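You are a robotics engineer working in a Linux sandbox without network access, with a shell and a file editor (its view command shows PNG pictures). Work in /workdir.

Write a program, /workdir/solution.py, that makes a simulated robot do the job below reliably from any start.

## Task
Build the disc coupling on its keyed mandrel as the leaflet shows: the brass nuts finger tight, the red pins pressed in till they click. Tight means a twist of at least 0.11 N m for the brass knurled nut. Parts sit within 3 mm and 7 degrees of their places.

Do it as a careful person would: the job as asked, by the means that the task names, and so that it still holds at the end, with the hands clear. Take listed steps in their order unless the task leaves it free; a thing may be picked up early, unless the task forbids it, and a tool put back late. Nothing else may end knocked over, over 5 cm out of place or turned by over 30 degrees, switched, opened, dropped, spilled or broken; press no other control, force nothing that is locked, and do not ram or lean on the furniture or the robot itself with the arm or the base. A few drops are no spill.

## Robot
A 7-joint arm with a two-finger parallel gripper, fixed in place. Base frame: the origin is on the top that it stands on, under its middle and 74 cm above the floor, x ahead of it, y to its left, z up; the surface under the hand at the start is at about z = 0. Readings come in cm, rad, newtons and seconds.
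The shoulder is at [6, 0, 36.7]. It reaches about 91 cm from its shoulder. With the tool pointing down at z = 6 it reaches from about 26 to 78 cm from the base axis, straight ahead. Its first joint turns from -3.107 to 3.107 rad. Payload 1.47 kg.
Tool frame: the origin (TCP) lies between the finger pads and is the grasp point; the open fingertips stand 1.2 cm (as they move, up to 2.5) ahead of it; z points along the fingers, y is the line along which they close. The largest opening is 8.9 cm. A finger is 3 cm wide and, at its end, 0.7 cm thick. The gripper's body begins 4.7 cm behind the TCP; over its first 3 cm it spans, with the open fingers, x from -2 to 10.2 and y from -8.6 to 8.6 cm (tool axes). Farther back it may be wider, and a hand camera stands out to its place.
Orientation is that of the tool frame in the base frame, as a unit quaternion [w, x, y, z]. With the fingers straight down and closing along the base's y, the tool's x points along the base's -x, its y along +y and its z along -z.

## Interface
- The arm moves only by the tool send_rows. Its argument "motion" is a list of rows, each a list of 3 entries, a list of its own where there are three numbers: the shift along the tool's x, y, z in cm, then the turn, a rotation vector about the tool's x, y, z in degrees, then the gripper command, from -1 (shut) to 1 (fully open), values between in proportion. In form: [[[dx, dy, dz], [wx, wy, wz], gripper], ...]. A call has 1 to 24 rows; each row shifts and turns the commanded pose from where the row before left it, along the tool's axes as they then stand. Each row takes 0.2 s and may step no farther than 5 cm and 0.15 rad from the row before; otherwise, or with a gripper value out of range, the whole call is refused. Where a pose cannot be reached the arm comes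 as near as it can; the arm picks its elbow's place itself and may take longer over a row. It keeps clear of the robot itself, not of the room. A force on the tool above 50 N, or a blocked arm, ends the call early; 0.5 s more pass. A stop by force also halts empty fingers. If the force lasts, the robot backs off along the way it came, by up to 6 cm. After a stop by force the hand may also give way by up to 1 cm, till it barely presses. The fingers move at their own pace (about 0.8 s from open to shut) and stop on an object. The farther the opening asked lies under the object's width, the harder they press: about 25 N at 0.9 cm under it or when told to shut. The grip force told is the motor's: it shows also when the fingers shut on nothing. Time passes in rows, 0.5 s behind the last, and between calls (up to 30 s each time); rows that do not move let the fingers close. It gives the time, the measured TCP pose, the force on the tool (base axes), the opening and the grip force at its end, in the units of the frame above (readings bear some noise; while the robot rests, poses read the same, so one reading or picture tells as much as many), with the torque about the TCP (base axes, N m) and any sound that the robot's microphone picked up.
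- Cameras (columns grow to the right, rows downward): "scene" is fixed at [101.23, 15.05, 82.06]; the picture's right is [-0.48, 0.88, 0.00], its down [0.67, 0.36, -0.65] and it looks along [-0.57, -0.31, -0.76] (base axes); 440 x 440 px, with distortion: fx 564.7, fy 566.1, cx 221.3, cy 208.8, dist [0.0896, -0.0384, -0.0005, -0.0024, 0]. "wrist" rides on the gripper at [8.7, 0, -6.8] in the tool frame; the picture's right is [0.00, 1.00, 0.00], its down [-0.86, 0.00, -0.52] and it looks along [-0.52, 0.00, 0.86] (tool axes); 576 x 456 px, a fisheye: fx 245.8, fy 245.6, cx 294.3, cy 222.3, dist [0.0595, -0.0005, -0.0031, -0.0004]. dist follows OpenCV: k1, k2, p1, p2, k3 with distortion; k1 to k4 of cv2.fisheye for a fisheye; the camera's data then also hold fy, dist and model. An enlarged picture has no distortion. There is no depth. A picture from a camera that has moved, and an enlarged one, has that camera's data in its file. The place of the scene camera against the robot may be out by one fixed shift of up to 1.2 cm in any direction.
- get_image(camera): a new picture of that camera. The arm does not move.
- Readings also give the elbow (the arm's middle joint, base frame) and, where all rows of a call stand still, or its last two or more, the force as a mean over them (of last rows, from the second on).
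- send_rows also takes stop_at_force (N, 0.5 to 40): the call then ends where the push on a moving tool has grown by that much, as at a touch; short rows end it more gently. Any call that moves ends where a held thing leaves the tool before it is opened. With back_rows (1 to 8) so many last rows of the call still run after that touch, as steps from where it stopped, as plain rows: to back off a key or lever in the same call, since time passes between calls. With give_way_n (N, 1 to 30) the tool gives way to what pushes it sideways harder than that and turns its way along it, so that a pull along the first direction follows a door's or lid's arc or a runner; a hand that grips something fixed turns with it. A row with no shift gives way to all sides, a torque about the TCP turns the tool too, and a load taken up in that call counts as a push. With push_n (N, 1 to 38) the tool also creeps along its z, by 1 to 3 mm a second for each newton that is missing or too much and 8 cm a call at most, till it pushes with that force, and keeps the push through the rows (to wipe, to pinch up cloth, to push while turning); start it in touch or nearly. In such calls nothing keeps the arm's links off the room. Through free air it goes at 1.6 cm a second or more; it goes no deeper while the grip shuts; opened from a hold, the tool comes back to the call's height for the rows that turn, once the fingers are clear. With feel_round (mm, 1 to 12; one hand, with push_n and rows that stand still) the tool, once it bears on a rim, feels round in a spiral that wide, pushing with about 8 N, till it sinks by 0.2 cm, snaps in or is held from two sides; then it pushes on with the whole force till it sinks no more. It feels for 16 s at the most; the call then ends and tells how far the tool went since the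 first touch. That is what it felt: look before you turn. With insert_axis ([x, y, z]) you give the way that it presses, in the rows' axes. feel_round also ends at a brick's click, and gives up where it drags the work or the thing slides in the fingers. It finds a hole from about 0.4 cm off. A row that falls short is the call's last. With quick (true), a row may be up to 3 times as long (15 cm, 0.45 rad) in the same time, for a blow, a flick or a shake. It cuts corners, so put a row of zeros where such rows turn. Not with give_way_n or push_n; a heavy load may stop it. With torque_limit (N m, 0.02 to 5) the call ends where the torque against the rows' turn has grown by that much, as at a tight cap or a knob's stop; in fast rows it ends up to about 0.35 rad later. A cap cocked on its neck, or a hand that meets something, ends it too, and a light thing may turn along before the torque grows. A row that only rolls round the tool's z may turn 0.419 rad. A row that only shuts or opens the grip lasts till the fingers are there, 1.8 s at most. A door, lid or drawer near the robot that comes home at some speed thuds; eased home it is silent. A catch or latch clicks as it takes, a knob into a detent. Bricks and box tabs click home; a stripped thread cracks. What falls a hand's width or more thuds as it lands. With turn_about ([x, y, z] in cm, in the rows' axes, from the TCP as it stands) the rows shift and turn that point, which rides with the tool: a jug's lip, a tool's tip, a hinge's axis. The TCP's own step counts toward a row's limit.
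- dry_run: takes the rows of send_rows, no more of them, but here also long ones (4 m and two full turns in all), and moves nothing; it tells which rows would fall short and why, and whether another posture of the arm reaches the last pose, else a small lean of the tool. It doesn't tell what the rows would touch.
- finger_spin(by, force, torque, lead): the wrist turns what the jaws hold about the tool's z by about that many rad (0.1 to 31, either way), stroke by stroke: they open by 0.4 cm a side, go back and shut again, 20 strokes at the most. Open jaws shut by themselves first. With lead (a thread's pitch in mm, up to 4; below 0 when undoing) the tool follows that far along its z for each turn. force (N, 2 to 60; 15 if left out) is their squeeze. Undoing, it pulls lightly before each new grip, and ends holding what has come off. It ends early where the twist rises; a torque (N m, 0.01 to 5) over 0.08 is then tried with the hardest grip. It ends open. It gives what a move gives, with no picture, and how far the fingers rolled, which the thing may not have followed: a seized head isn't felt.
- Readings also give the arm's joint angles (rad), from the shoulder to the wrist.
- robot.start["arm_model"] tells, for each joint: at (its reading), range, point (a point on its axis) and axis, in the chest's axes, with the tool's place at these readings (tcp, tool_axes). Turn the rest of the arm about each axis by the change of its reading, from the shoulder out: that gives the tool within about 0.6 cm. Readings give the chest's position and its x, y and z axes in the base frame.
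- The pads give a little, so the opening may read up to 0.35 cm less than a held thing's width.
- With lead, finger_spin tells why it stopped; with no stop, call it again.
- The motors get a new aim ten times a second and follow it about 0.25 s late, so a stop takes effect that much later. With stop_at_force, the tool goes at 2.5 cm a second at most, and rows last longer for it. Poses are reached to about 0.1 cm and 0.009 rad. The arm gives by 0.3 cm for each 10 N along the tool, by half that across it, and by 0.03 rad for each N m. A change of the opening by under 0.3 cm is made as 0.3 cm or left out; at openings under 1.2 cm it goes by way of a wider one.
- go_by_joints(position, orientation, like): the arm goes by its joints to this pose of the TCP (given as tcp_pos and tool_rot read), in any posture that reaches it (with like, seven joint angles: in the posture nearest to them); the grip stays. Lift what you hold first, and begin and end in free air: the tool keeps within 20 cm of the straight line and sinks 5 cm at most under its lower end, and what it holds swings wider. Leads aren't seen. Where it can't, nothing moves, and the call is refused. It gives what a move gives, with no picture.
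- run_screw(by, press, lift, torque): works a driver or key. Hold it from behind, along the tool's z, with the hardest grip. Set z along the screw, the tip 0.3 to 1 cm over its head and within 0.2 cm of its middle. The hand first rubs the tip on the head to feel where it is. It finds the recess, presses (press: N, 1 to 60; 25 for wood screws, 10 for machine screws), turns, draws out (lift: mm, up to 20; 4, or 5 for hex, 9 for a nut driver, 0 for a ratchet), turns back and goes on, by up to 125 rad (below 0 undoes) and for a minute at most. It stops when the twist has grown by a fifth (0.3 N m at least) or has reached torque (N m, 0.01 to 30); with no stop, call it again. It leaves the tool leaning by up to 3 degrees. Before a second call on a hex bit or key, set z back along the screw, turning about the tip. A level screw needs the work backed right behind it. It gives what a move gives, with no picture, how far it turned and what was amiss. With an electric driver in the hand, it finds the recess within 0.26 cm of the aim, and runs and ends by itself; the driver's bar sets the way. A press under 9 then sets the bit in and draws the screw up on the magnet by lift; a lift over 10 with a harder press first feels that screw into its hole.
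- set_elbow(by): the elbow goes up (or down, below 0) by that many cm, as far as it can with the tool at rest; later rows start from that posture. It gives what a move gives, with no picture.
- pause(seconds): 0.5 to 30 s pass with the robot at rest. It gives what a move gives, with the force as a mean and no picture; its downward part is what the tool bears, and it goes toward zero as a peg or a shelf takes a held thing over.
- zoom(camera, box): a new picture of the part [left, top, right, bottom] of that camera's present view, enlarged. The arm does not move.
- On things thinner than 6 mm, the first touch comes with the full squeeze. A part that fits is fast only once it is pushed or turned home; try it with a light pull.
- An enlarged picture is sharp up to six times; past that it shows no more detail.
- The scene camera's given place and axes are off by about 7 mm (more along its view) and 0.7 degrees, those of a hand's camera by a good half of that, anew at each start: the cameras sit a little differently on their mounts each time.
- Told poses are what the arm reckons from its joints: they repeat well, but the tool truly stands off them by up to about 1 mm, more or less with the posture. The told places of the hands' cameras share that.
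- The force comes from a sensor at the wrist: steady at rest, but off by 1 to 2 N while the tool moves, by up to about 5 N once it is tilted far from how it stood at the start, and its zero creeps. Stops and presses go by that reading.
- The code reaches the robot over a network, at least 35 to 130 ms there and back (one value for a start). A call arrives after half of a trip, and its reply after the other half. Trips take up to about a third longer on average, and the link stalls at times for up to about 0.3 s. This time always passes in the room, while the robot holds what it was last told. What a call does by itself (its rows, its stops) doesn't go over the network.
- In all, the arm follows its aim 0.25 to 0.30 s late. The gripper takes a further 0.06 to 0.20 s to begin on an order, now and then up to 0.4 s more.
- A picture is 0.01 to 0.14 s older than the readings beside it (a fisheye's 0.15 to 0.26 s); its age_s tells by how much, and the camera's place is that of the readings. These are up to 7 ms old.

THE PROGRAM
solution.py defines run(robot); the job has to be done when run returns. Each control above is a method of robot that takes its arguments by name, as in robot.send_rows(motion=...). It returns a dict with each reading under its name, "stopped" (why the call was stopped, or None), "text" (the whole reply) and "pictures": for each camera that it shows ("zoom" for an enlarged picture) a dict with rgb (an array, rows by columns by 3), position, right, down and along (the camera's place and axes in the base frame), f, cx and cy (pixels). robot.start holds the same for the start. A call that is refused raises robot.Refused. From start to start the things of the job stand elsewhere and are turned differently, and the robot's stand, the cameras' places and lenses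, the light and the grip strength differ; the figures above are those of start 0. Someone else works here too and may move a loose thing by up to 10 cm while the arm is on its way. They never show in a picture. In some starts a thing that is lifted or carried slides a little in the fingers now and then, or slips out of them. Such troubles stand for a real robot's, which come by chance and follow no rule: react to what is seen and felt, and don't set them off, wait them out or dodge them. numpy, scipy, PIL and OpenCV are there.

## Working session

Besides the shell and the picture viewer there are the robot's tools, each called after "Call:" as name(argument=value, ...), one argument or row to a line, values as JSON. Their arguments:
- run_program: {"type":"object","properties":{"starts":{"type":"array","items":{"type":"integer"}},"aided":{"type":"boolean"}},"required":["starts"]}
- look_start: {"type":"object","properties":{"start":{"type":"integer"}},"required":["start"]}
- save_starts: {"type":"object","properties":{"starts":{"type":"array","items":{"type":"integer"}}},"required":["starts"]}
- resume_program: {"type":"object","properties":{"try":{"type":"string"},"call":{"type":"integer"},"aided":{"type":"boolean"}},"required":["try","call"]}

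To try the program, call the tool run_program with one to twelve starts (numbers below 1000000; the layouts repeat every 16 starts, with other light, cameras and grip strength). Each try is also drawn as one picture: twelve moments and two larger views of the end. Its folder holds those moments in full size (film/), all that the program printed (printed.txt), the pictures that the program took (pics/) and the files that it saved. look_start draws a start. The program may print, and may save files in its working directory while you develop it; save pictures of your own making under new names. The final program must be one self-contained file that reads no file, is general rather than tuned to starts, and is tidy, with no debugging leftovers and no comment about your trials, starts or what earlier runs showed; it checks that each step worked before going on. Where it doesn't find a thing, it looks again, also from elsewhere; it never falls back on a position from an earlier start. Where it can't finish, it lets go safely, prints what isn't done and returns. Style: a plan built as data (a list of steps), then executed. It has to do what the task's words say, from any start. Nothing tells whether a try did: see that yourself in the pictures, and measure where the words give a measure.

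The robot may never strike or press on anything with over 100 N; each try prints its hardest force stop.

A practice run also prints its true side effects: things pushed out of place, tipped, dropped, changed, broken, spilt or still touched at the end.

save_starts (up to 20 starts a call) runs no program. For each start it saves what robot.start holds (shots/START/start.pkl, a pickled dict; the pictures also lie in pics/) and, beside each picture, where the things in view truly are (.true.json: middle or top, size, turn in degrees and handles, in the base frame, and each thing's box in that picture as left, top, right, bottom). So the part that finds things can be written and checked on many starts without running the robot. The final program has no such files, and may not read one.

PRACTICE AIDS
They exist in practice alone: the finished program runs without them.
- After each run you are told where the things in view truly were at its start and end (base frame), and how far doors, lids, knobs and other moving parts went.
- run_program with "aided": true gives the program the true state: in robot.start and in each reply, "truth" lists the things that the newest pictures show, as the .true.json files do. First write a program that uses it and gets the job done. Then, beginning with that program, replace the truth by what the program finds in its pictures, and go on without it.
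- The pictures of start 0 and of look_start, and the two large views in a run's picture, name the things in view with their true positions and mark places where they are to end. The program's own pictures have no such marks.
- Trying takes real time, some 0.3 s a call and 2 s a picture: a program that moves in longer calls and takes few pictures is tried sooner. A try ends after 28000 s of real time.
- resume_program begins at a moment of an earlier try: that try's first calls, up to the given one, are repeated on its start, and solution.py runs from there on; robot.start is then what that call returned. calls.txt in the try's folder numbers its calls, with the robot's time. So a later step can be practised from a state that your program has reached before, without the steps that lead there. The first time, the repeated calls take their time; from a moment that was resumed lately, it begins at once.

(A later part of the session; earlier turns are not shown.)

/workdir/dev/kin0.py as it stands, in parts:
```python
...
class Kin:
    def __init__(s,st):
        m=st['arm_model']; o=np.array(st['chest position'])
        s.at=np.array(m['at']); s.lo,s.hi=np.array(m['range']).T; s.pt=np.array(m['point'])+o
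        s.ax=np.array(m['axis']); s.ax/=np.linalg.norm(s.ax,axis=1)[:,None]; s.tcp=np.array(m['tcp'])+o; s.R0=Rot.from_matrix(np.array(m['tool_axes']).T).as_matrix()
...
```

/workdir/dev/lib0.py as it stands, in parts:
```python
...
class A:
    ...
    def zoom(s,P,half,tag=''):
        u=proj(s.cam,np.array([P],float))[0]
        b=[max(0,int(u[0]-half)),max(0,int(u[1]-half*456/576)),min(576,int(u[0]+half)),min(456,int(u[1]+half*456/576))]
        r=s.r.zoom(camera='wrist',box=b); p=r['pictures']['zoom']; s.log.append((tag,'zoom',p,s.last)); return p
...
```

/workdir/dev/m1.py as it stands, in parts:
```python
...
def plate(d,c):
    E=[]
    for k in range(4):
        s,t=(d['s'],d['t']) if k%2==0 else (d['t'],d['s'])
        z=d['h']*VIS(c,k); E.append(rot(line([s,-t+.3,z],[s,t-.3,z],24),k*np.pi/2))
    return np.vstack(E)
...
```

View /tmp/a.png

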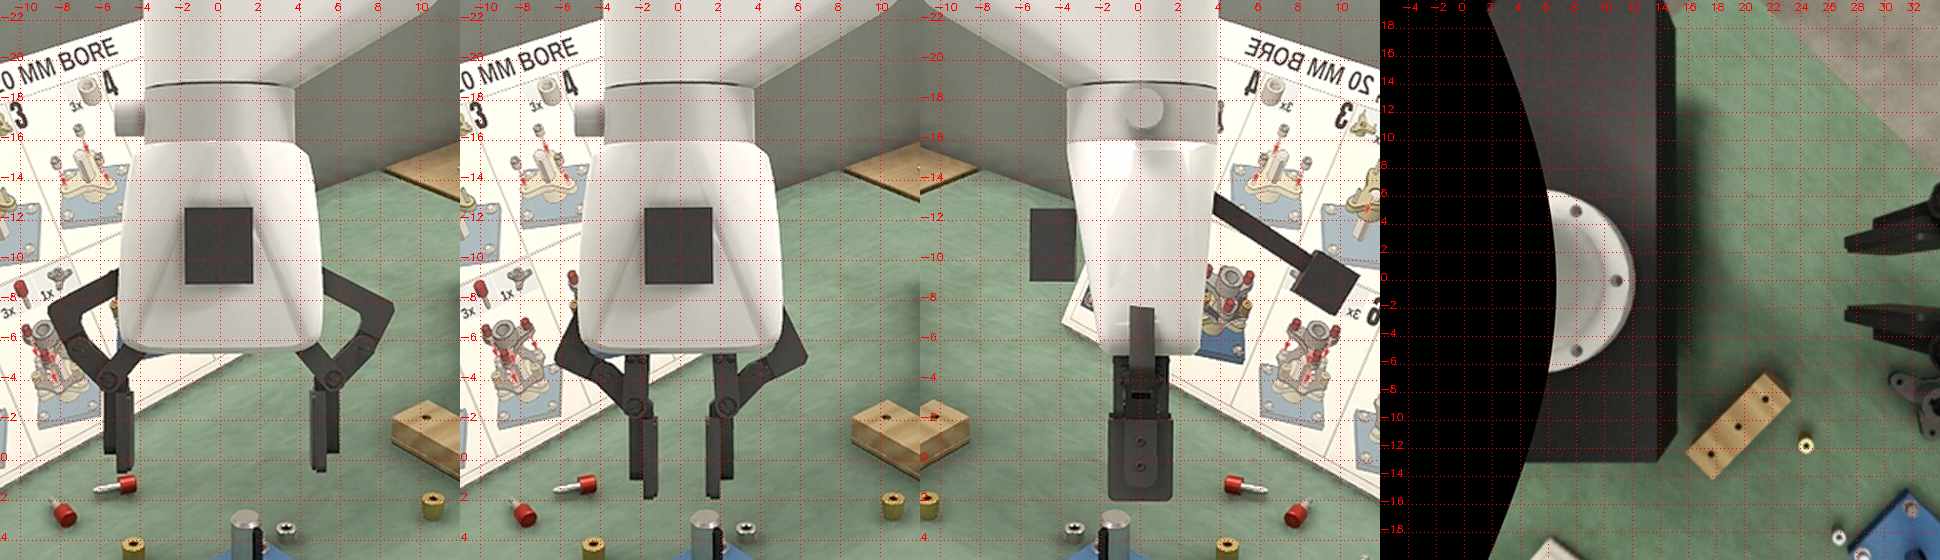

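```bash
mkdir -p /workdir/src && cd /workdir/src && cat > a_geometry.py <<'E'
"""Builds the disc coupling on its keyed mandrel.

The hand camera surveys the bench and is calibrated on the mandrel's plate.  Each part is
then located by fitting its known outline to enlarged pictures: on the bench, in the
fingers, and again once it is in place.  Lengths are in cm, angles in rad, and a pose is a
4 x 4 matrix.
"""
from collections import namedtuple
from itertools import product

import cv2
import numpy as np
from scipy.spatial.transform import Rotation

DEG = np.pi / 180
THIRD = 2 * np.pi / 3
UP = np.array([0.0, 0.0, 1.0])


class Setback(Exception):
    """An action did not work out; the step may be tried again."""


# ---------------------------------------------------------------- geometry

def frame(position=(0, 0, 0), rotation=np.eye(3)):
    pose = np.eye(4)
    pose[:3, :3], pose[:3, 3] = rotation, position
    return pose


def shift(x=0.0, y=0.0, z=0.0):
    return frame((x, y, z))


def turn(x=0.0, y=0.0, z=0.0):
    return frame(rotation=Rotation.from_rotvec([x, y, z]).as_matrix())


def twist(step):
    """The pose for three shifts followed by a rotation vector."""
    return frame(step[:3], Rotation.from_rotvec(step[3:]).as_matrix())


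def untwist(pose):
    return np.concatenate([pose[:3, 3], Rotation.from_matrix(pose[:3, :3]).as_rotvec()])


def inverse(pose):
    return frame(-pose[:3, 3] @ pose[:3, :3], pose[:3, :3].T)


def apply(pose, points):
    return np.asarray(points, float) @ pose[:3, :3].T + pose[:3, 3]


def raised(pose, height):
    return shift(z=height) @ pose


def yaw_of(pose):
    return np.arctan2(pose[1, 0], pose[0, 0])


def wrap(angle, period=2 * np.pi):
    return (angle + period / 2) % period - period / 2


def polar(radius, angle):
    return radius * np.cos(angle), radius * np.sin(angle)


def gap(first, second):
    """Horizontal distance between two poses."""
    return float(np.hypot(*(first[:2, 3] - second[:2, 3])))


def lean_between(first, second):
    """Angle between the z axes of two poses."""
    return float(np.arccos(np.clip(first[:3, 2] @ second[:3, 2], -1, 1)))


def hand_down(heading, tilt=0.0):
    """Fingers down with the camera towards `heading`; a positive tilt lifts the camera."""
    return turn(z=heading) @ turn(x=np.pi) @ turn(y=tilt)


E
cat > b_shapes.py <<'E'
# ---------------------------------------------------------------- shapes of things

BOLT_CIRCLE = 3.8
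PLATE_TOP, MANDREL_TOP = 0.8, 7.2
HUB_HEIGHT, FLANGE, STUD_TOP = 2.8, 0.9, 4.9
BUSH_HEIGHT, NUT_HEIGHT, RING_THICKNESS, RING_HEIGHT = 1.0, 1.6, 0.3, 1.3
PIN_SHANK, PIN_LENGTH = 2.0, 3.2
KEY_SIDE = [k * THIRD for k in range(3)]
STUD_SIDE = [np.pi + k * THIRD for k in range(3)]


def disc(radius, cx=0.0, cy=0.0):
    return lambda x, y: np.hypot(x - cx, y - cy) - radius


def slab(x0, x1, y0, y1):
    return lambda x, y: np.maximum(np.maximum(x0 - x, x - x1), np.maximum(y0 - y, y - y1))


def arm_half_width(x):
    return 1.0 + 0.124 * (BOLT_CIRCLE - x)


def spider(first_arm):
    """Signed distance to a hub's three-armed flange."""
    def distance(x, y):
        radius = np.hypot(x, y)
        along, across = polar(radius, wrap(np.arctan2(y, x) - first_arm, THIRD))
        arm = np.where(along < BOLT_CIRCLE, abs(across) - arm_half_width(along),
                       np.hypot(along - BOLT_CIRCLE, across) - 0.98)
        return np.minimum(arm, radius - 1.9)
    return distance


def ring_radius(angle):
    return np.interp(abs(wrap(angle, np.pi / 3)) / DEG, [0, 3, 6, 9, 12, 15, 18, 21, 24, 30],
                     [4.7, 4.67, 4.57, 4.42, 4.23, 4.1, 4.01, 3.93, 3.89, 3.88])


def ring_blank(x, y):
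    radius = np.hypot(x, y)
    return np.maximum(radius - ring_radius(np.arctan2(y, x)), 2.4 - radius)


def curve(points):
    """Edge samples (point and tangent) midway between successive points."""
    points = np.asarray(points, float)
    steps = np.diff(points, axis=0)
    return np.hstack([points[:-1] + steps / 2, steps / np.linalg.norm(steps, axis=1)[:, None]])


def line(start, end, count):
    return curve(np.linspace(start, end, count + 1))


def arc(radius, z, count, centre=(0, 0), start=0.0, end=2 * np.pi):
    angle = start + (end - start) * (np.arange(count) + 0.5) / count
    x, y = polar(radius, angle)
    return np.column_stack([x + centre[0], y + centre[1], np.full(count, z),
                            -np.sin(angle), np.cos(angle), np.zeros(count)])


def moved(pose, edges):
    return np.hstack([apply(pose, edges[:, :3]), edges[:, 3:] @ pose[:3, :3].T])


def spider_edges(arms, z):
    one = np.vstack([arc(0.98, z, 12, (BOLT_CIRCLE, 0), -1.35, 1.35)]
                    + [line((1.7, side * arm_half_width(1.7), z), (BOLT_CIRCLE, side, z), 9)
                       for side in (-1, 1)])
    return np.vstack([moved(turn(z=angle), one) for angle in arms])


class Shape:
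    """Upright prisms (outline, bottom, top) with the edges that pictures show of them.

    `rims` are fixed edges; `barrels` (x, y, radius, bottom, top) are cylinders whose
    outline depends on where the camera is.
    """

    def __init__(self, solids, rims=(), barrels=(), extent=5.3):
        self.solids, self.barrels, self.extent = solids, barrels, extent
        self.rims = np.vstack(rims) if len(rims) else np.zeros((0, 6))
        self._skin = None

    def edges(self, eye):
        found = [self.rims]
        for x, y, radius, bottom, top in self.barrels:
            towards = np.arctan2(eye[1] - y, eye[0] - x)
            spread = np.arccos(min(1.0, radius / max(np.hypot(eye[0] - x, eye[1] - y), 1e-6)))
            for side in (-1, 1):
                dx, dy = polar(radius, towards + side * spread)
                found.append(line((x + dx, y + dy, bottom), (x + dx, y + dy, top),
                                  int(np.clip(7 * (top - bottom), 4, 14))))
        return np.vstack(found)

    def hides(self, points, eye, margin):
        """Which points the shape, grown by `margin`, hides from the eye (all in its frame)."""
        rays = eye - points
        rise = np.where(abs(rays[:, 2]) < 1e-6, 1e-6, rays[:, 2])
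        hidden = np.zeros(len(points), bool)
        for outline, bottom, top in self.solids:
            ends = np.array([bottom - margin - points[:, 2], top + margin - points[:, 2]]) / rise
            near, far = np.clip(np.sort(ends, axis=0), 0, 1)
            along = near[:, None] + (far - near)[:, None] * np.linspace(0, 1, 24) ** 1.6
            distance = outline(points[:, :1] + along * rays[:, :1],
                               points[:, 1:2] + along * rays[:, 1:2])
            hidden |= (far > near) & (distance.min(axis=1) < margin)
        return hidden

    @property
    def skin(self):
        """Points that cover the surface."""
        if self._skin is None:
            x, y = np.meshgrid(*[np.arange(-self.extent, self.extent, 0.14)] * 2)
            points = []
            for outline, bottom, top in self.solids:
                distance = outline(x, y)
                for z in np.linspace(bottom, top, int((top - bottom) / 0.14) + 2):
                    keep = (distance < 0) & ((distance > -0.15) | (z in (bottom, top)))
                    points.append(np.column_stack([x[keep], y[keep], np.full(keep.sum(), z)]))
            self._skin = np.vstack(points)
        return self._skin


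def make_mandrel():
    corners = [(4.8, -5.2), (4.8, 5.2), (-4.8, 5.2), (-4.8, -5.2)]
    bolts = list(product((-3.7, 3.7), (-4.1, 4.1)))
    sides = [line((*corners[k - 1], PLATE_TOP), (*corners[k], PLATE_TOP), 30)[1:-1]
             for k in range(4)]
    return Shape(
        [(slab(-4.8, 4.8, -5.2, 5.2), 0, PLATE_TOP), (disc(1.0), PLATE_TOP, MANDREL_TOP - 0.27),
         (disc(0.8), PLATE_TOP, MANDREL_TOP), (slab(0, 1.3, -0.3, 0.3), PLATE_TOP, 6.9)]
        + [(disc(0.62, *bolt), PLATE_TOP, 1.5) for bolt in bolts],
        sides + [arc(0.88, 0.93, 20, bolt) for bolt in bolts]
        + [arc(0.8, MANDREL_TOP, 32), arc(1.0, MANDREL_TOP - 0.27, 32)])


def make_studded_hub():
    studs = [polar(BOLT_CIRCLE, angle) for angle in STUD_SIDE]
    return Shape(
        [(disc(1.9), 0, HUB_HEIGHT), (spider(np.pi), HUB_HEIGHT - FLANGE, HUB_HEIGHT)]
        + [(disc(0.3, *stud), HUB_HEIGHT, STUD_TOP - 0.1) for stud in studs],
        [spider_edges(STUD_SIDE, HUB_HEIGHT), arc(1.03, HUB_HEIGHT, 30, start=0.45, end=5.83)]
        + [arc(1.91, HUB_HEIGHT, 4, start=a - 0.25, end=a + 0.25) for a in KEY_SIDE]
        + [arc(0.205, STUD_TOP, 10, stud) for stud in studs],
        [(*stud, 0.3, HUB_HEIGHT + 0.3, STUD_TOP - 0.2) for stud in studs])


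def make_drilled_hub():
    return Shape(
        [(disc(1.9), 0, HUB_HEIGHT), (spider(0), 0, FLANGE)],
        [spider_edges(KEY_SIDE, FLANGE), arc(1.03, HUB_HEIGHT, 30, start=0.45, end=5.83),
         arc(1.89, HUB_HEIGHT, 48)]
        + [arc(0.33, FLANGE, 14, polar(BOLT_CIRCLE, angle)) for angle in KEY_SIDE],
        [(0, 0, 1.9, FLANGE + 0.3, HUB_HEIGHT - 0.1)])


def make_ring():
    bushes = [polar(BOLT_CIRCLE, angle) for angle in KEY_SIDE]
    angle = np.linspace(0, 2 * np.pi, 121)
    outline = curve(np.column_stack([*polar(ring_radius(angle), angle), np.zeros(121)]))
    return Shape(
        [(ring_blank, 0, RING_THICKNESS)]
        + [(disc(0.7, *bush), 0, RING_HEIGHT) for bush in bushes],
        [moved(shift(z=z), edges) for z in (0, RING_THICKNESS)
         for edges in (outline, arc(2.4, 0, 44))]
        + [arc(0.335, RING_THICKNESS, 14, polar(BOLT_CIRCLE, a)) for a in STUD_SIDE]
        + [arc(0.685, RING_HEIGHT, 24, bush) for bush in bushes]
        + [arc(0.33, RING_HEIGHT - 0.07, 12, bush) for bush in bushes])


def make_sleeve(radius, height, bore):
    return Shape([(disc(radius), 0, height)],
                 [arc(radius - 0.015, height, 40), arc(bore, height - 0.06, 20),
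                  arc(radius - 0.015, 0, 28), arc(bore, 0.06, 20)],
                 [(0, 0, radius, 0.1, height - 0.1)], extent=0.9)


def make_pin():
    """The tip is at the origin and the head is up."""
    return Shape([(disc(0.3), 0.35, PIN_SHANK), (disc(0.7), PIN_SHANK, PIN_LENGTH - 0.1),
                  (disc(0.6), PIN_SHANK, PIN_LENGTH), (disc(0.17), 0, 0.35)],
                 [arc(0.7, PIN_SHANK, 40), arc(0.7, PIN_LENGTH - 0.1, 28),
                  arc(0.6, PIN_LENGTH, 28), arc(0.17, 0, 12)],
                 [(0, 0, 0.3, 0.4, PIN_SHANK - 0.05),
                  (0, 0, 0.7, PIN_SHANK + 0.05, PIN_LENGTH - 0.15)], extent=0.8)


SHAPES = {"mandrel": make_mandrel(), "studded hub": make_studded_hub(),
          "drilled hub": make_drilled_hub(), "flex ring": make_ring(),
          "spacer bush": make_sleeve(0.7, BUSH_HEIGHT, 0.33),
          "brass nut": make_sleeve(0.785, NUT_HEIGHT, 0.31), "red pin": make_pin()}

MAX_OPENING, FINGER_HALF_WIDTH = 8.9, 1.52


def tip_depth(opening):
    """How far the fingertips stand ahead of the TCP."""
    return float(np.interp(opening, [0, 1.5, 2.2, 3, 4, 5.5, 6.8, 7.5, 8.9],
                           [2.4, 2.48, 2.5, 2.47, 2.4, 2.16, 1.89, 1.71, 1.2]))


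def hand_boxes(opening):
    """Boxes (x0, x1, y0, y1, z0, z1) in the tool frame: eight of the fingers, then the rest."""
    tip, half = tip_depth(opening), opening / 2
    finger = [(FINGER_HALF_WIDTH, 0, 0.7, 4, 0), (1.05, 0.7, 1.35, 4, 0.9),
              (1.45, 0.3, 2.2, 6.5, 3.7), (1.0, 2.2, min(5.3, 8.7 - half), 9, 5.4)]
    boxes = [(-wide, wide, *sorted((side * (half + inner), side * (half + outer))),
              tip - back, tip - front)
             for wide, inner, outer, back, front in finger for side in (-1, 1)]
    return boxes + [(-2.3, 3.0, -5.1, 5.1, -9, -4.7), (-3.8, 3.8, -5, 5, -22, -9),
                    (-5.6, -3.2, -1.8, 1.8, -12, -8.3), (7.6, 11, -1.6, 1.6, -10, -6.6),
                    (3.8, 7.6, -0.6, 0.6, -12.5, -9)]


def hand_shape(opening):
    return Shape([(slab(*box[:4]), *box[4:]) for box in hand_boxes(opening)[:9]])


def hand_points(opening):
    """Points on the surface of the fingers, and on that of the rest of the hand."""
    clouds = []
    for index, box in enumerate(hand_boxes(opening)):
        spacing = 0.3 if index < 4 else 1.0
        axes = [np.linspace(low, high, int((high - low) / spacing) + 2)
                for low, high in zip(box[::2], box[1::2])]
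        points = np.stack(np.meshgrid(*axes), axis=-1).reshape(-1, 3)
        clouds.append(points[((points == box[::2]) | (points == box[1::2])).any(axis=1)])
    return np.vstack(clouds[:4]), np.vstack(clouds[4:])


E
cat > c_vision.py <<'E'
# ---------------------------------------------------------------- pictures

Body = namedtuple("Body", "shape pose")
Fit = namedtuple("Fit", "pose quality")


def sample(image, pixels):
    """The image's values at an array of (column, row) places."""
    flat = np.asarray(pixels, np.float32).reshape(-1, 2)
    padded = np.zeros((-(-len(flat) // 512) * 512 or 512, 2), np.float32)
    padded[:len(flat)] = flat
    values = cv2.remap(image, padded.reshape(-1, 512, 2), None, cv2.INTER_LINEAR,
                       borderMode=cv2.BORDER_REPLICATE)
    return values.reshape(len(padded), -1)[:len(flat)].reshape(pixels.shape[:-1] + image.shape[2:])


def chroma(rgb):
    """Red against green and blue against green, whatever the brightness."""
    return (rgb[..., ::2] - rgb[..., 1:2]) / (rgb.sum(axis=-1, keepdims=True) + 0.06)


def edge_features(rgb):
    return np.dstack([(rgb.mean(axis=2) + 0.02) ** 0.6, 1.2 * chroma(rgb)]).astype(np.float32)


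def edge_field(features, floor):
    """Edge strength (0 to 1) times the cosine and sine of twice the gradient's angle."""
    dx, dy = (cv2.Sobel(features, cv2.CV_32F, *order, scale=1 / 8) for order in ((1, 0), (0, 1)))
    xx, yy, xy = (dx * dx).sum(axis=2), (dy * dy).sum(axis=2), (dx * dy).sum(axis=2)
    return np.dstack([xx - yy, 2 * xy]) / (xx + yy + floor ** 2)[..., None]


class Mount:
    """By how much a camera truly stands off its told pose."""

    def __init__(self):
        self.error = np.eye(4)


class Shot:
    """A picture with its camera and, for the hand camera, the hand that shows in it."""

    def __init__(self, picture, mount, hand=None):
        self.lens = {key: value for key, value in picture.items() if key != "rgb"}
        self.rgb = np.asarray(picture["rgb"], np.float32) / 255
        axes = np.column_stack([picture["right"], picture["down"], picture["along"]])
        self.told = frame(picture["position"], Rotation.from_matrix(axes).as_matrix())
        self.mount, self.hand = mount, hand
        self.smooth = cv2.GaussianBlur(self.rgb, (0, 0), 0.8)
        self.features = edge_features(self.smooth)

    @property
    def pose(self):
        return self.told @ self.mount.error

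    @property
    def eye(self):
        return self.pose[:3, 3]

    def project(self, points, camera=None):
        local = apply(inverse(self.pose if camera is None else camera), points)
        lens, flat, depth = self.lens, local[..., :2], local[..., 2:]
        if lens.get("model") == "fisheye":
            radius = np.linalg.norm(flat, axis=-1, keepdims=True) + 1e-9
            angle = np.minimum(np.arctan2(radius, depth), 1.5)
            flat = flat * angle * np.polyval([*lens["dist"][::-1], 1], angle ** 2) / radius
        else:
            flat = flat / np.maximum(depth, 1e-3)
            if lens.get("model") == "radial":
                square = np.minimum((flat ** 2).sum(axis=-1, keepdims=True), 1.0)
                flat = flat * (1 + square * (lens["dist"][0] + square * lens["dist"][1]))
        return flat * [lens["f"], lens.get("fy", lens["f"])] + [lens["cx"], lens["cy"]]

    def contains(self, pixels, border=3):
        height, width = self.rgb.shape[:2]
        inside = ((pixels > border) & (pixels < [width - 1 - border, height - 1 - border]))
        inside = inside.all(axis=-1)
        if self.lens.get("model") == "fisheye":
            centre = [self.lens["cx"], self.lens["cy"]]
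            inside &= np.linalg.norm(pixels - centre, axis=-1) < 1.05 * self.lens["f"]
        return inside

    def scale(self, point):
        """Pixels per cm at a point."""
        local = apply(inverse(self.pose), point)
        fisheye = self.lens.get("model") == "fisheye"
        return self.lens["f"] / max(np.linalg.norm(local) if fisheye else local[2], 1.0)

    def sees(self, points, others=()):
        seen = self.contains(self.project(points))
        for shape, pose in [*others, *([self.hand] if self.hand else [])]:
            back = inverse(pose)
            seen &= ~shape.hides(apply(back, points), apply(back, self.eye), 0.03)
        return seen

    def visible_edges(self, body, others=()):
        """The body's edge samples, in its own frame, that nothing hides."""
        eye = apply(inverse(body.pose), self.eye)
        edges = body.shape.edges(eye)
        edges = edges[~body.shape.hides(edges[:, :3], eye, -0.03)]
        return edges[self.sees(apply(body.pose, edges[:, :3]), others)]

    def outline(self, edges):
        """Where edge samples fall in the picture, and their normals there."""
        pixels = self.project(edges[..., :3])
        along = self.project(edges[..., :3] + 0.01 * edges[..., 3:]) - pixels
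        along /= np.linalg.norm(along, axis=-1, keepdims=True) + 1e-12
        return pixels, along[..., ::-1] * [1, -1]

    def nearest_edges(self, pixels, normals, reach):
        """Offset along each normal to the most likely edge, and that edge's contrast."""
        steps = np.arange(-reach - 2, reach + 3)
        places = pixels[:, None] + steps[:, None] * normals[:, None]
        beside = (normals[:, ::-1] * [1, -1])[:, None]
        profile = sum(sample(self.features, places + k * beside) for k in (-1.5, 0, 1.5)) / 3
        slope = np.linalg.norm(profile[:, 2:] - profile[:, :-2], axis=-1)
        before, middle, after = slope[:, :-2], slope[:, 1:-1], slope[:, 2:]
        peaks = (middle >= before) & (middle >= after)
        merit = peaks * np.sqrt(middle) * np.exp(-1.4 * (steps[2:-2] / reach) ** 2)
        best = np.arange(len(pixels)), merit.argmax(axis=1)
        bend = np.minimum(before[best] - 2 * middle[best] + after[best], -1e-6)
        offset = steps[2:-2][best[1]] + np.clip(0.5 * (before[best] - after[best]) / bend, -1, 1)
        return offset, middle[best] * peaks[best]


Match = namedtuple("Match", "shot points targets normals weights scale")


def match_edges(body, shot, others, reach):
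    """Pairs the body's visible edge samples with edges up to `reach` cm from them."""
    edges = shot.visible_edges(body, others)
    scale = shot.scale(body.pose[:3, 3])
    pixels, normals = shot.outline(moved(body.pose, edges))
    offset, contrast = shot.nearest_edges(pixels, normals, max(3, int(reach * scale)))
    return Match(shot, edges[:, :3], pixels + offset[:, None] * normals, normals,
                 np.clip((contrast - 0.012) / 0.04, 0, 1), scale)


def misses(match, pose, camera=None):
    """How far, in pixels, the samples lie from their edges."""
    pixels = match.shot.project(apply(pose, match.points), camera)
    return ((pixels - match.targets) * match.normals).sum(axis=1)


def support(matches, pose):
    """The share of the edge samples that lie on a clear edge."""
    hits = np.concatenate([(abs(misses(m, pose)) < max(1.0, 0.03 * m.scale)) * m.weights
                           for m in matches])
    return float(hits.sum() / max(len(hits), 25))


def robust_step(residuals, weights, noise, value, spread):
    """Re-weighted least squares about `value`, whose prior is zero give or take `spread`."""
    base = residuals(value)
    slopes = np.column_stack([(residuals(value + step) - base) / 1e-4
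                              for step in 1e-4 * np.eye(len(value))])
    change = np.zeros(len(value))
    for _ in range(5):
        trust = weights / (1 + ((base + slopes @ change) / noise) ** 2) / (4 * noise) ** 2
        weighted = slopes.T * trust
        change = np.linalg.solve(weighted @ slopes + np.diag(spread ** -2.0),
                                 -weighted @ base - value / spread ** 2)
    return value + change


def refine(body, shots, spread, others=(), pivot=None, start=None, reach=0.2):
    """Fits a body's pose to pictures.

    The pose may differ from `body.pose` by about `spread`: shifts along and turns about the
    axes of the frame `pivot`.  The search begins at `start`.
    """
    pivot = frame(body.pose[:3, 3]) if pivot is None else pivot
    spread, rest = np.asarray(spread, float), inverse(pivot) @ body.pose

    def pose_at(value):
        return pivot @ twist(value) @ rest

    value = np.zeros(6) if start is None else untwist(inverse(pivot) @ start @ inverse(rest))
    for span in np.geomspace(reach, 0.05, 5):
        matches = [match_edges(Body(body.shape, pose_at(value)), s, others, span) for s in shots]
        noise = np.concatenate([np.full(len(m.points), max(0.5, span * m.scale / 5))
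                                for m in matches])
        value = robust_step(lambda v: np.concatenate([misses(m, pose_at(v)) for m in matches]),
                            np.concatenate([m.weights for m in matches]), noise, value, spread)
    return Fit(pose_at(value), support(matches, pose_at(value)))


def best_guesses(body, shot, pivot, ranges, others=(), count=3):
    """Tries a grid of poses about `pivot` and returns the best, unlike each other.

    `ranges` maps an axis (0 to 2 shifts, 3 to 5 turns) to its half range and step.
    """
    axes = [np.arange(-int(half / step + 0.5), int(half / step + 0.5) + 1) * step
            for half, step in (ranges.get(axis, (0, 1)) for axis in range(6))]
    steps = np.array([ranges.get(axis, (0, 1))[1] for axis in range(6)])
    edges = shot.visible_edges(body, others)
    if len(edges) < 10:
        return [body.pose]
    rest = inverse(pivot) @ body.pose
    edges = moved(rest, edges[::len(edges) // 160 + 1])
    blur = max(0.7, 0.5 * min(ranges[a][1] for a in ranges if a < 3) * shot.scale(pivot[:3, 3]))
    field = cv2.GaussianBlur(edge_field(shot.features, 0.012), (0, 0), blur)
    shifts = np.array(list(product(*axes[:3])))
    values, scores = [], []
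    for rotation in product(*axes[3:]):
        turned = moved(pivot @ turn(*rotation), edges)
        normals = shot.outline(turned)[1]
        wanted = np.column_stack([normals[:, 0] ** 2 - normals[:, 1] ** 2, 2 * normals.prod(1)])
        pixels = shot.project(turned[:, :3] + (shifts @ pivot[:3, :3].T)[:, None])
        scores.append((sample(field, pixels) * wanted).sum(axis=2).mean(axis=1))
        values.append(np.hstack([shifts, np.tile(rotation, (len(shifts), 1))]))
    values, scores, guesses = np.vstack(values), np.concatenate(scores), []
    for _ in range(count):
        value = values[scores.argmax()]
        guesses.append(pivot @ twist(value) @ rest)
        scores[(abs(values - value) / steps).max(axis=1) < 2.5] = -1
    return guesses


def locate(body, shots, ranges, spread, others=(), pivot=None):
    """A coarse search in the first picture, then the best fit to all of them."""
    pivot = frame(body.pose[:3, 3]) if pivot is None else pivot
    fits = [refine(body, shots, spread, others, pivot, guess, reach=0.14)
            for guess in best_guesses(body, shots[0], pivot, ranges, others)]
    return max(fits, key=lambda fit: fit.quality)


def calibrate(mount, plate, shots, reach):
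    """Fits the camera's mounting error and the plate's place together to several views."""
    shape, height = SHAPES["mandrel"], plate[2, 3]
    spread = np.array([0.4] * 3 + [0.01] * 3 + [5, 5, 0.01, 0.003, 0.003, 1])
    origin = shift(z=-height) @ plate
    value = np.concatenate([untwist(mount.error), np.zeros(6)])

    def residuals(v):
        return np.concatenate([misses(m, origin @ twist(v[6:]), m.shot.told @ twist(v[:6]))
                               for m in matches])

    for span in np.geomspace(reach, 0.05, 8):
        matches = [match_edges(Body(shape, plate), shot, (), span) for shot in shots]
        noise = np.concatenate([np.full(len(m.points), max(0.6, span * m.scale / 4))
                                for m in matches])
        value = robust_step(residuals, np.concatenate([m.weights for m in matches]), noise,
                            value, spread)
        mount.error, plate = twist(value[:6]), origin @ twist(value[6:])
    return Fit(plate, support(matches, plate))


def brightness(shots, points, others=()):
    """Median brightness of those of the points that the pictures show; None if too few."""
    values = np.concatenate([sample(shot.smooth, shot.project(points)).mean(axis=1)
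                             [shot.sees(points, others)] for shot in shots])
    return float(np.median(values)) if len(values) >= 3 else None


E
cat > d_arm.py <<'E'
# ---------------------------------------------------------------- the arm

class Kinematics:
    """The arm's model, for many postures at once."""

    def __init__(self, start):
        model, chest = start["arm_model"], np.array(start["chest position"])
        self.rest = np.array(model["at"])
        self.low, self.high = np.array(model["range"]).T + [[0.06], [-0.06]]
        self.points = np.array(model["point"]) + chest
        self.axes = np.array(model["axis"]) / np.linalg.norm(model["axis"], axis=1)[:, None]
        self.tool = frame(np.array(model["tcp"]) + chest,
                          Rotation.from_matrix(np.array(model["tool_axes"]).T).as_matrix())
        self.shoulder = self.points[1]

    def forward(self, joints):
        """Tool poses, and a point on and the direction of each joint's axis."""
        rotation, offset = np.tile(np.eye(3), (len(joints), 1, 1)), np.zeros((len(joints), 3))
        points, axes = [], []
        for point, axis, angle in zip(self.points, self.axes, (joints - self.rest).T):
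            points.append(rotation @ point + offset)
            axes.append(rotation @ axis)
            rotation = rotation @ Rotation.from_rotvec(angle[:, None] * axis).as_matrix()
            offset = points[-1] - rotation @ point
        poses = np.tile(np.eye(4), (len(joints), 1, 1))
        poses[:, :3, :3], poses[:, :3, 3] = rotation, offset
        return poses @ self.tool, np.stack(points, axis=1), np.stack(axes, axis=1)

    def descend(self, targets, joints, rounds=40):
        """Damped least squares from the given postures; also tells which arrived."""
        joints = np.clip(joints, self.low, self.high)
        for _ in range(rounds):
            poses, points, axes = self.forward(joints)
            turns = targets[:, :3, :3] @ poses[:, :3, :3].transpose(0, 2, 1)
            error = np.hstack([(targets[:, :3, 3] - poses[:, :3, 3]) / 30,
                               Rotation.from_matrix(turns).as_rotvec()])
            if abs(error).max() < 1e-4:
                break
            slopes = np.concatenate([np.cross(axes, poses[:, None, :3, 3] - points) / 30, axes], 2)
            ease = np.tile([1, 1, 0.3, 1, 0.7, 1, 1], (len(joints), 1))
            for _ in range(2):
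                eased = slopes * ease[..., None]
                normal = eased.transpose(0, 2, 1) @ eased + 4e-4 * np.eye(6)
                step = (eased @ np.linalg.solve(normal, error[..., None]))[..., 0] * ease
                ease = ease * ~(((joints <= self.low) & (step < 0))
                                | ((joints >= self.high) & (step > 0)))
            step /= np.maximum(1, abs(step).max(axis=1) / 0.4)[:, None]
            joints = np.clip(joints + step, self.low, self.high)
        return joints, np.linalg.norm(error, axis=1) < 2e-3

    def strain(self, joints):
        """How far a posture is from an easy one: elbow up, joints well within their ranges."""
        room = np.minimum(joints - self.low, self.high - joints)
        return (abs(joints[..., 2]) + 0.3 * abs(joints[..., 4])
                + 3 * np.clip(0.3 - room, 0, None).sum(axis=-1)
                + 3 * np.clip(0.8 - joints[..., 3], 0, None))

    def solve(self, targets):
        """The easiest posture for each pose, and its strain (infinite if out of reach)."""
        targets = np.asarray(targets)
        wrist = targets[:, :3, 3] - 22 * targets[:, :3, 2] - self.shoulder
        bearing = np.arctan2(wrist[:, 1], wrist[:, 0])
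        heading = np.arctan2(targets[:, 0, 1], -targets[:, 1, 1])
        seeds = np.tile([0, 0.3, 0, 2.1, 0, 0.7, 0], (3, len(targets), 1))
        seeds[..., 0] = bearing
        seeds[..., 6] = wrap(bearing - heading + np.array([[0], [0.9], [-0.9]]))
        joints, arrived = self.descend(np.tile(targets, (3, 1, 1)), seeds.reshape(-1, 7))
        strain = np.where(arrived, self.strain(joints), np.inf).reshape(3, -1)
        best = strain.argmin(axis=0), np.arange(len(targets))
        return joints.reshape(3, -1, 7)[best], strain[best]

    def follow(self, target, joints):
        """The posture near `joints` that reaches the pose, or None."""
        joints, arrived = self.descend(target[None], np.array([joints], float))
        return joints[0] if arrived[0] else None


class Arm:
    """The robot's controls, in terms of poses, with its latest readings."""

    def __init__(self, robot):
        self.robot, self.model = robot, Kinematics(robot.start)
        self.mount, self.grip, self.sounds = Mount(), 1.0, []
        self.note(robot.start)
        wide = Shot(robot.start["pictures"]["wrist"], self.mount)
        self.wide, self.camera = wide, inverse(self.pose) @ wide.told

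    def note(self, reply):
        w, x, y, z = reply["tool_rot"]
        self.pose = frame(reply["tcp_pos"], Rotation.from_quat([x, y, z, w]).as_matrix())
        self.joints, self.opening = np.array(reply["joint angles"]), reply["opening"]
        self.force = np.array(reply.get("mean force", reply["wrist_force"]))
        self.reply = reply
        return reply

    def command(self, name, **arguments):
        try:
            return self.note(getattr(self.robot, name)(**arguments))
        except self.robot.Refused as refusal:
            raise Setback(f"{name} was refused: {refusal}") from None

    def rows(self, start, target, step):
        """Rows along the straight line between two poses."""
        change = untwist(inverse(start) @ target)
        count = int(np.ceil(max(np.linalg.norm(change[:3]) / step,
                                np.linalg.norm(change[3:]) / 0.12, 1)))
        turns = Rotation.from_rotvec(np.arange(count)[:, None] * change[3:] / count)
        return [[offset.tolist(), (change[3:] / count / DEG).tolist(), self.grip]
                for offset in turns.inv().apply(change[:3] / count)]

    def still(self, count):
        return [[[0, 0, 0], [0, 0, 0], self.grip]] * count

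    def glide(self, target, step=2.0, **options):
        """Moves in a straight line; tells whether it got there without being stopped."""
        rows = self.rows(self.pose, target, step)
        for first in range(0, len(rows), 24):
            if self.command("send_rows", motion=rows[first:first + 24], **options)["stopped"]:
                return False
        return True

    def can_glide(self, target):
        rows = self.rows(self.pose, target, 5.0)
        return len(rows) <= 24 and not self.robot.dry_run(motion=rows).get("would fall short")

    def swing(self, target, joints):
        x, y, z, w = Rotation.from_matrix(target[:3, :3]).as_quat().tolist()
        reply = self.command("go_by_joints", position=target[:3, 3].tolist(),
                             orientation=[w, x, y, z], like=np.asarray(joints).tolist())
        if reply["stopped"]:
            raise Setback(f"the arm was stopped on its way: {reply['stopped']}")

    def jaws(self, opening):
        self.grip = float(np.clip(2 * opening / MAX_OPENING - 1, -1, 1))
        self.command("send_rows", motion=self.still(1))

    def settle(self):
        self.command("pause", seconds=0.5)

    def hand(self):
        return Body(hand_shape(self.opening), self.pose)

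    def picture(self):
        return Shot(self.robot.get_image(camera="wrist")["pictures"]["wrist"], self.mount,
                    self.hand())

    def close_up(self, points, margin=0.5):
        """An enlarged picture that takes in the points and `margin` cm round them."""
        camera = self.pose @ self.camera @ self.mount.error
        points = np.reshape(points, (-1, 3))
        pixels = self.wide.project(points, camera)
        border = margin * self.wide.lens["f"] / np.linalg.norm(points[0] - camera[:3, 3])
        half = np.clip(np.ptp(pixels, axis=0).max() / 2 + border, 46, 165)
        size = np.array(self.wide.rgb.shape[1::-1])
        centre = np.clip((pixels.min(axis=0) + pixels.max(axis=0)) / 2, half, size - half)
        box = [int(value) for value in (*(centre - half), *(centre + half))]
        return Shot(self.robot.zoom(camera="wrist", box=box)["pictures"]["zoom"], self.mount,
                    self.hand())


E
cd /workdir; cat src/[a-d]_*.py > dev/core.py; cd dev; cat > k1.py <<'E'
from core import *
import pickle,time
st=pickle.load(open('../shots/4/start.pkl','rb')); K=Kinematics(st)
T=[shift(50,-12,8)@hand_down(np.radians(300)),shift(40,-12,10)@hand_down(np.radians(120)),shift(28,0,18)@hand_down(np.pi,25*DEG),shift(50.2,67.4,2)@hand_down(25*DEG,45*DEG),shift(37,-30,9)@hand_down(50*DEG,-45*DEG)]
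t=time.time(); q,s=K.solve(T); print(q.round(2),s.round(2),time.time()-t)
T=[shift(37,-30,9)@hand_down(a*DEG,-40*DEG) for a in range(0,360,30)]
t=time.time(); q,s=K.solve(T); print(np.c_[q,s].round(2),time.time()-t)
L=pickle.load(open('/workdir/runs/005_start4/log.pkl','rb'))
m=Mount()
def S(n): return [Shot(p,m) for t,k,p,r in L if t==n and k=='zoom']
t=time.time(); f=calibrate(m,shift(37.2,-30.1,0)@turn(z=.75),S('mandrel'),.6); print(untwist(f.pose).round(3),f.quality,untwist(m.error).round(4),time.time()-t)
for n,k,P in (('shub','studded hub',shift(42.3,-44,0)@turn(z=.8)),('dhub','drilled hub',shift(39,-12.5,0)@turn(z=2.6)),('ring','flex ring',shift(46.5,-62.3,0)@turn(z=-3.5)),('bush','spacer bush',shift(48,-35.3,0)),('nut','brass nut',shift(56.5,-29,0)),('pin','red pin',shift(43.2,-19,.7)@turn(z=47*DEG)@turn(y=np.pi/2)@shift(z=-1.6))):
    for s in S(n):
        t=time.time(); f=locate(Body(SHAPES[k],P),[s],{0:(.6,.1),1:(.6,.1),5:(.15,.03)},[2,2,.3,.003,.003,1]); print(n,f.pose[:3,3].round(3),round(yaw_of(f.pose),3),round(f.quality,2),round(time.time()-t,2))
E
python3 k1.py
```

```text
[[-0.27  0.44 -0.    2.29 -0.    0.41  0.78]
 [-0.34  0.17 -0.    2.65 -0.    0.32 -2.43]
 [-0.64 -0.27  0.66  2.71  0.17  1.09  2.99]
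 [ 1.1   1.49 -0.15  0.75 -0.91  0.41  1.46]
 [-0.39  0.54 -0.07  2.19 -0.97  0.93 -0.52]] [0.   0.   1.61 0.57 0.36] 0.0067632198333740234
[[-0.57  0.71 -0.01  1.8  -0.37  1.26 -0.36  0.12]
 [-0.47  0.58 -0.04  2.05 -0.67  1.03 -0.52  0.24]
 [-0.43  0.45 -0.09  2.3  -1.1   0.76 -0.58  0.42]
 [-0.48  0.37 -0.13  2.46 -1.77  0.52 -0.49  0.66]
 [ 0.14  0.75 -0.76  2.75 -0.07 -0.77 -2.35  0.78]
 [-1.56  0.7   0.64  2.75  0.01 -0.8   2.5   0.64]
 [-1.05  0.36  0.14  2.46  1.81  0.51  0.48  0.68]
 [-1.11  0.45  0.09  2.31  1.14  0.74  0.58  0.43]
 [-1.07  0.58  0.04  2.07  0.69  1.01  0.53  0.25]
 [-0.97  0.7   0.01  1.81  0.39  1.25  0.37  0.13]
 [-0.85  0.79  0.01  1.64  0.13  1.4   0.14  0.05]
 [-0.7   0.79 -0.01  1.64 -0.11  1.4  -0.13  0.04]] 0.009200096130371094
[ 3.6994e+01 -3.0216e+01  0.0000e+00 -2.0000e-03 -1.0000e-03  7.8800e-01] 0.8595039248466492 [-0.2034 -0.2401  0.3566 -0.006  -0.0026 -0.0074] 0.2996525764465332
shub [ 42.026 -43.877  -0.157] 0.727 0.92 0.14
shub [ 41.993 -43.858  -0.1  ] 0.728 0.85 0.12
shub [ 42.021 -43.878  -0.139] 0.726 0.93 0.11
shub [ 41.96  -43.915  -0.049] 0.726 0.87 0.12
dhub [ 39.055 -12.882  -0.273] 2.667 0.85 0.1
dhub [ 38.99  -12.809  -0.141] 2.666 0.9 0.09
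dhub [ 39.056 -12.847  -0.201] 2.668 0.9 0.1
dhub [ 39.018 -12.813  -0.177] 2.667 0.81 0.11
ring [ 46.495 -62.548  -0.147] 2.735 0.76 0.12
ring [ 46.463 -62.571  -0.235] 2.735 0.82 0.13
ring [ 46.52  -62.556  -0.228] 2.736 0.89 0.11
bush [ 48.201 -35.581  -0.213] 0.002 0.69 0.09
bush [ 4.8028e+01 -3.5452e+01  3.6000e-02] -0.001 0.81 0.08
bush [ 4.8155e+01 -3.5504e+01 -4.4000e-02] 0.001 0.76 0.08
bush [ 4.8090e+01 -3.5684e+01 -4.0000e-03] -0.0 0.71 0.07
nut [ 56.751 -29.197  -0.175] 0.002 0.89 0.09
nut [ 5.6618e+01 -2.9094e+01 -1.0000e-02] 0.0 0.82 0.08
nut [ 5.6666e+01 -2.9122e+01  1.5000e-02] -0.0 0.83 0.08
nut [ 56.643 -29.237  -0.061] 0.0 0.78 0.08
pin [ 42.151 -20.227   0.508] -2.328 0.72 0.07
pin [ 42.169 -20.168   0.54 ] -2.33 0.74 0.08
pin [ 42.157 -20.223   0.513] -2.319 0.8 0.09
pin [ 42.18  -20.18    0.525] 0.818 0.86 0.07
```

```bash
cd /workdir/src && cat > e_bench.py <<'E'
# ---------------------------------------------------------------- the bench

class Grid:
    """Square cells over a patch of the bench; arrays on it are indexed [y, x]."""

    def __init__(self, centre, half, cell):
        self.cell, self.size = cell, int(2 * half / cell)
        self.corner = np.asarray(centre[:2], float) - half

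    def points(self, z):
        x, y = np.meshgrid(*(self.corner[:, None] + self.cell * np.arange(self.size)))
        return np.dstack([x, y, np.full_like(x, z)])

    def place(self, row, column):
        return self.corner + self.cell * np.array([column, row])

    def index(self, points):
        cells = np.rint((points[..., :2] - self.corner) / self.cell).astype(int)
        cells = np.clip(cells, 0, self.size - 1)
        return cells[..., 1], cells[..., 0]

    def stencil(self, half):
        steps = self.cell * np.arange(-int(half / self.cell), int(half / self.cell) + 1)
        return np.meshgrid(steps, steps)

    def peaks(self, score, floor, apart, count):
        score, found = score.copy(), []
        while len(found) < count and score.max() > floor:
            row, column = np.unravel_index(score.argmax(), score.shape)
            found.append((row, column))
            cv2.circle(score, (int(column), int(row)), int(apart / self.cell), -1, -1)
        return found


def mean_over(image, stencil):
    return cv2.filter2D(image.astype(np.float32), -1, (stencil / stencil.sum()).astype(np.float32),
                        borderType=cv2.BORDER_CONSTANT)


def plate_guesses(shots):
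    """Likely poses of the mandrel's plate: blue rectangles of its size with green round them."""
    grid = Grid((10, 0), 85, 0.5)
    points, blue, green, views = grid.points(PLATE_TOP), 0, 0, 0
    for shot in shots:
        pixels = shot.project(points)
        rgb = sample(shot.smooth, pixels)
        seen = shot.contains(pixels) & (rgb.mean(axis=2) > 0.12)
        red_tint, blue_tint = np.moveaxis(chroma(rgb), 2, 0)
        blue = blue + seen * ((blue_tint > 0.03) & (red_tint < -0.05))
        green = green + seen * ((blue_tint < -0.02) & (red_tint < -0.03))
        views = views + seen
    blue, green = blue / np.maximum(views, 1), green / np.maximum(views, 1)
    x, y = grid.stencil(10)
    yaws, scores = np.arange(0, np.pi, 7.5 * DEG), []
    for yaw in yaws:
        distance = slab(-4.8, 4.8, -5.2, 5.2)(*polar(np.hypot(x, y), np.arctan2(y, x) - yaw))
        scores.append(mean_over(blue - green, distance < 0)
                      + mean_over(green - blue, (distance > 0) & (distance < 2)))
    scores = np.array(scores)
    return [shift(*grid.place(*cell)) @ turn(z=yaws[scores[:, cell[0], cell[1]].argmax()])
            for cell in grid.peaks(scores.max(axis=0), 0.7, 8, 3)]


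E
cd /workdir; sed -i 's/PLATE_TOP, MANDREL_TOP = 0.8, 7.2/PLATE_TOP, MANDREL_TOP = 1.0, 7.4/; s/arc(0.88, 0.93, 20, bolt)/arc(0.88, PLATE_TOP + 0.13, 20, bolt)/; s/PLATE_TOP, 6.9)/PLATE_TOP, MANDREL_TOP - 0.3)/; s/PLATE_TOP, 1.5) for/PLATE_TOP, PLATE_TOP + 0.7) for/' src/b_shapes.py; cat src/[a-e]_*.py > dev/core.py; cd dev; cat > k2.py <<'E'
from core import *
import pickle,time
ims=[]
for s in range(16):
    st=pickle.load(open(f'../shots/{s}/start.pkl','rb'))
    sh=[Shot(st['pictures'][c],Mount()) for c in('scene','wrist')]
    t=time.time(); G=plate_guesses(sh); print(s,[(g[:2,3].round(1).tolist(),round(yaw_of(g)/DEG)) for g in G],[[g[:2,3].round(1).tolist() for g in plate_guesses([x])] for x in sh],round(time.time()-t,2))
E
python3 k2.py
```

```text
0 [([47.5, -15.5], 90)] [[[46.0, -15.5]], [[48.0, -15.5]]] 1.41
1 [([22.5, -44.5], 45), ([59.5, -83.5], 37)] [[[22.5, -44.0]], [[22.0, -44.5], [59.5, -83.5]]] 1.37
2 [([37.5, -23.0], 45), ([78.5, -64.0], 135)] [[[38.0, -24.0]], [[37.5, -23.0], [78.5, -64.0]]] 1.32
3 [([39.5, -20.0], 135), ([79.5, -62.0], 135), ([74.5, -55.5], 105)] [[[41.0, -20.5]], [[39.5, -20.0], [79.5, -62.0], [74.5, -55.5]]] 1.15
4 [([36.5, -29.5], 45), ([76.5, -70.0], 135)] [[[36.5, -30.0]], [[36.5, -29.5], [76.5, -70.0]]] 1.23
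5 [([43.0, -16.5], 45)] [[[42.0, -17.5]], [[43.5, -16.5]]] 1.2
6 [([27.5, 55.0], 135)] [[[28.0, 55.0]], [[25.5, 55.0]]] 1.25
7 [([40.5, -27.0], 45)] [[[41.0, -27.0]], [[40.5, -27.0]]] 1.22
8 [([44.0, -8.5], 135), ([83.5, -49.0], 135)] [[[43.5, -7.0], [83.5, -48.5]], [[43.5, -9.5], [81.5, -47.5]]] 1.27
9 [([40.0, -14.0], 45), ([78.0, -50.5], 135)] [[[37.5, -12.0]], [[40.5, -14.0], [78.0, -51.0]]] 1.28
10 [([44.5, -9.5], 45), ([84.5, -50.0], 135)] [[[44.0, -10.0], [81.0, -48.5]], [[44.5, -9.0], [84.5, -50.0]]] 1.22
11 [([41.0, -19.0], 45), ([79.0, -57.5], 127)] [[[41.0, -19.0]], [[41.0, -19.5], [81.0, -60.0]]] 1.35
12 [([42.0, 14.5], 90), ([92.0, 14.5], 37)] [[[42.0, 14.0]], [[42.0, 14.5], [92.0, 14.5]]] 1.28
13 [([37.0, -23.5], 45), ([78.0, -63.5], 135)] [[[37.0, -23.5]], [[37.0, -23.0], [78.0, -63.5]]] 1.34
14 [([41.5, -27.0], 135), ([77.5, -65.0], 135)] [[[42.5, -27.5]], [[40.0, -27.0], [77.5, -65.0]]] 1.29
15 [([20.5, -47.5], 90), ([20.5, 6.5], 90)] [[[21.0, -46.5]], [[20.5, -48.0], [20.5, 6.5]]] 1.3
```

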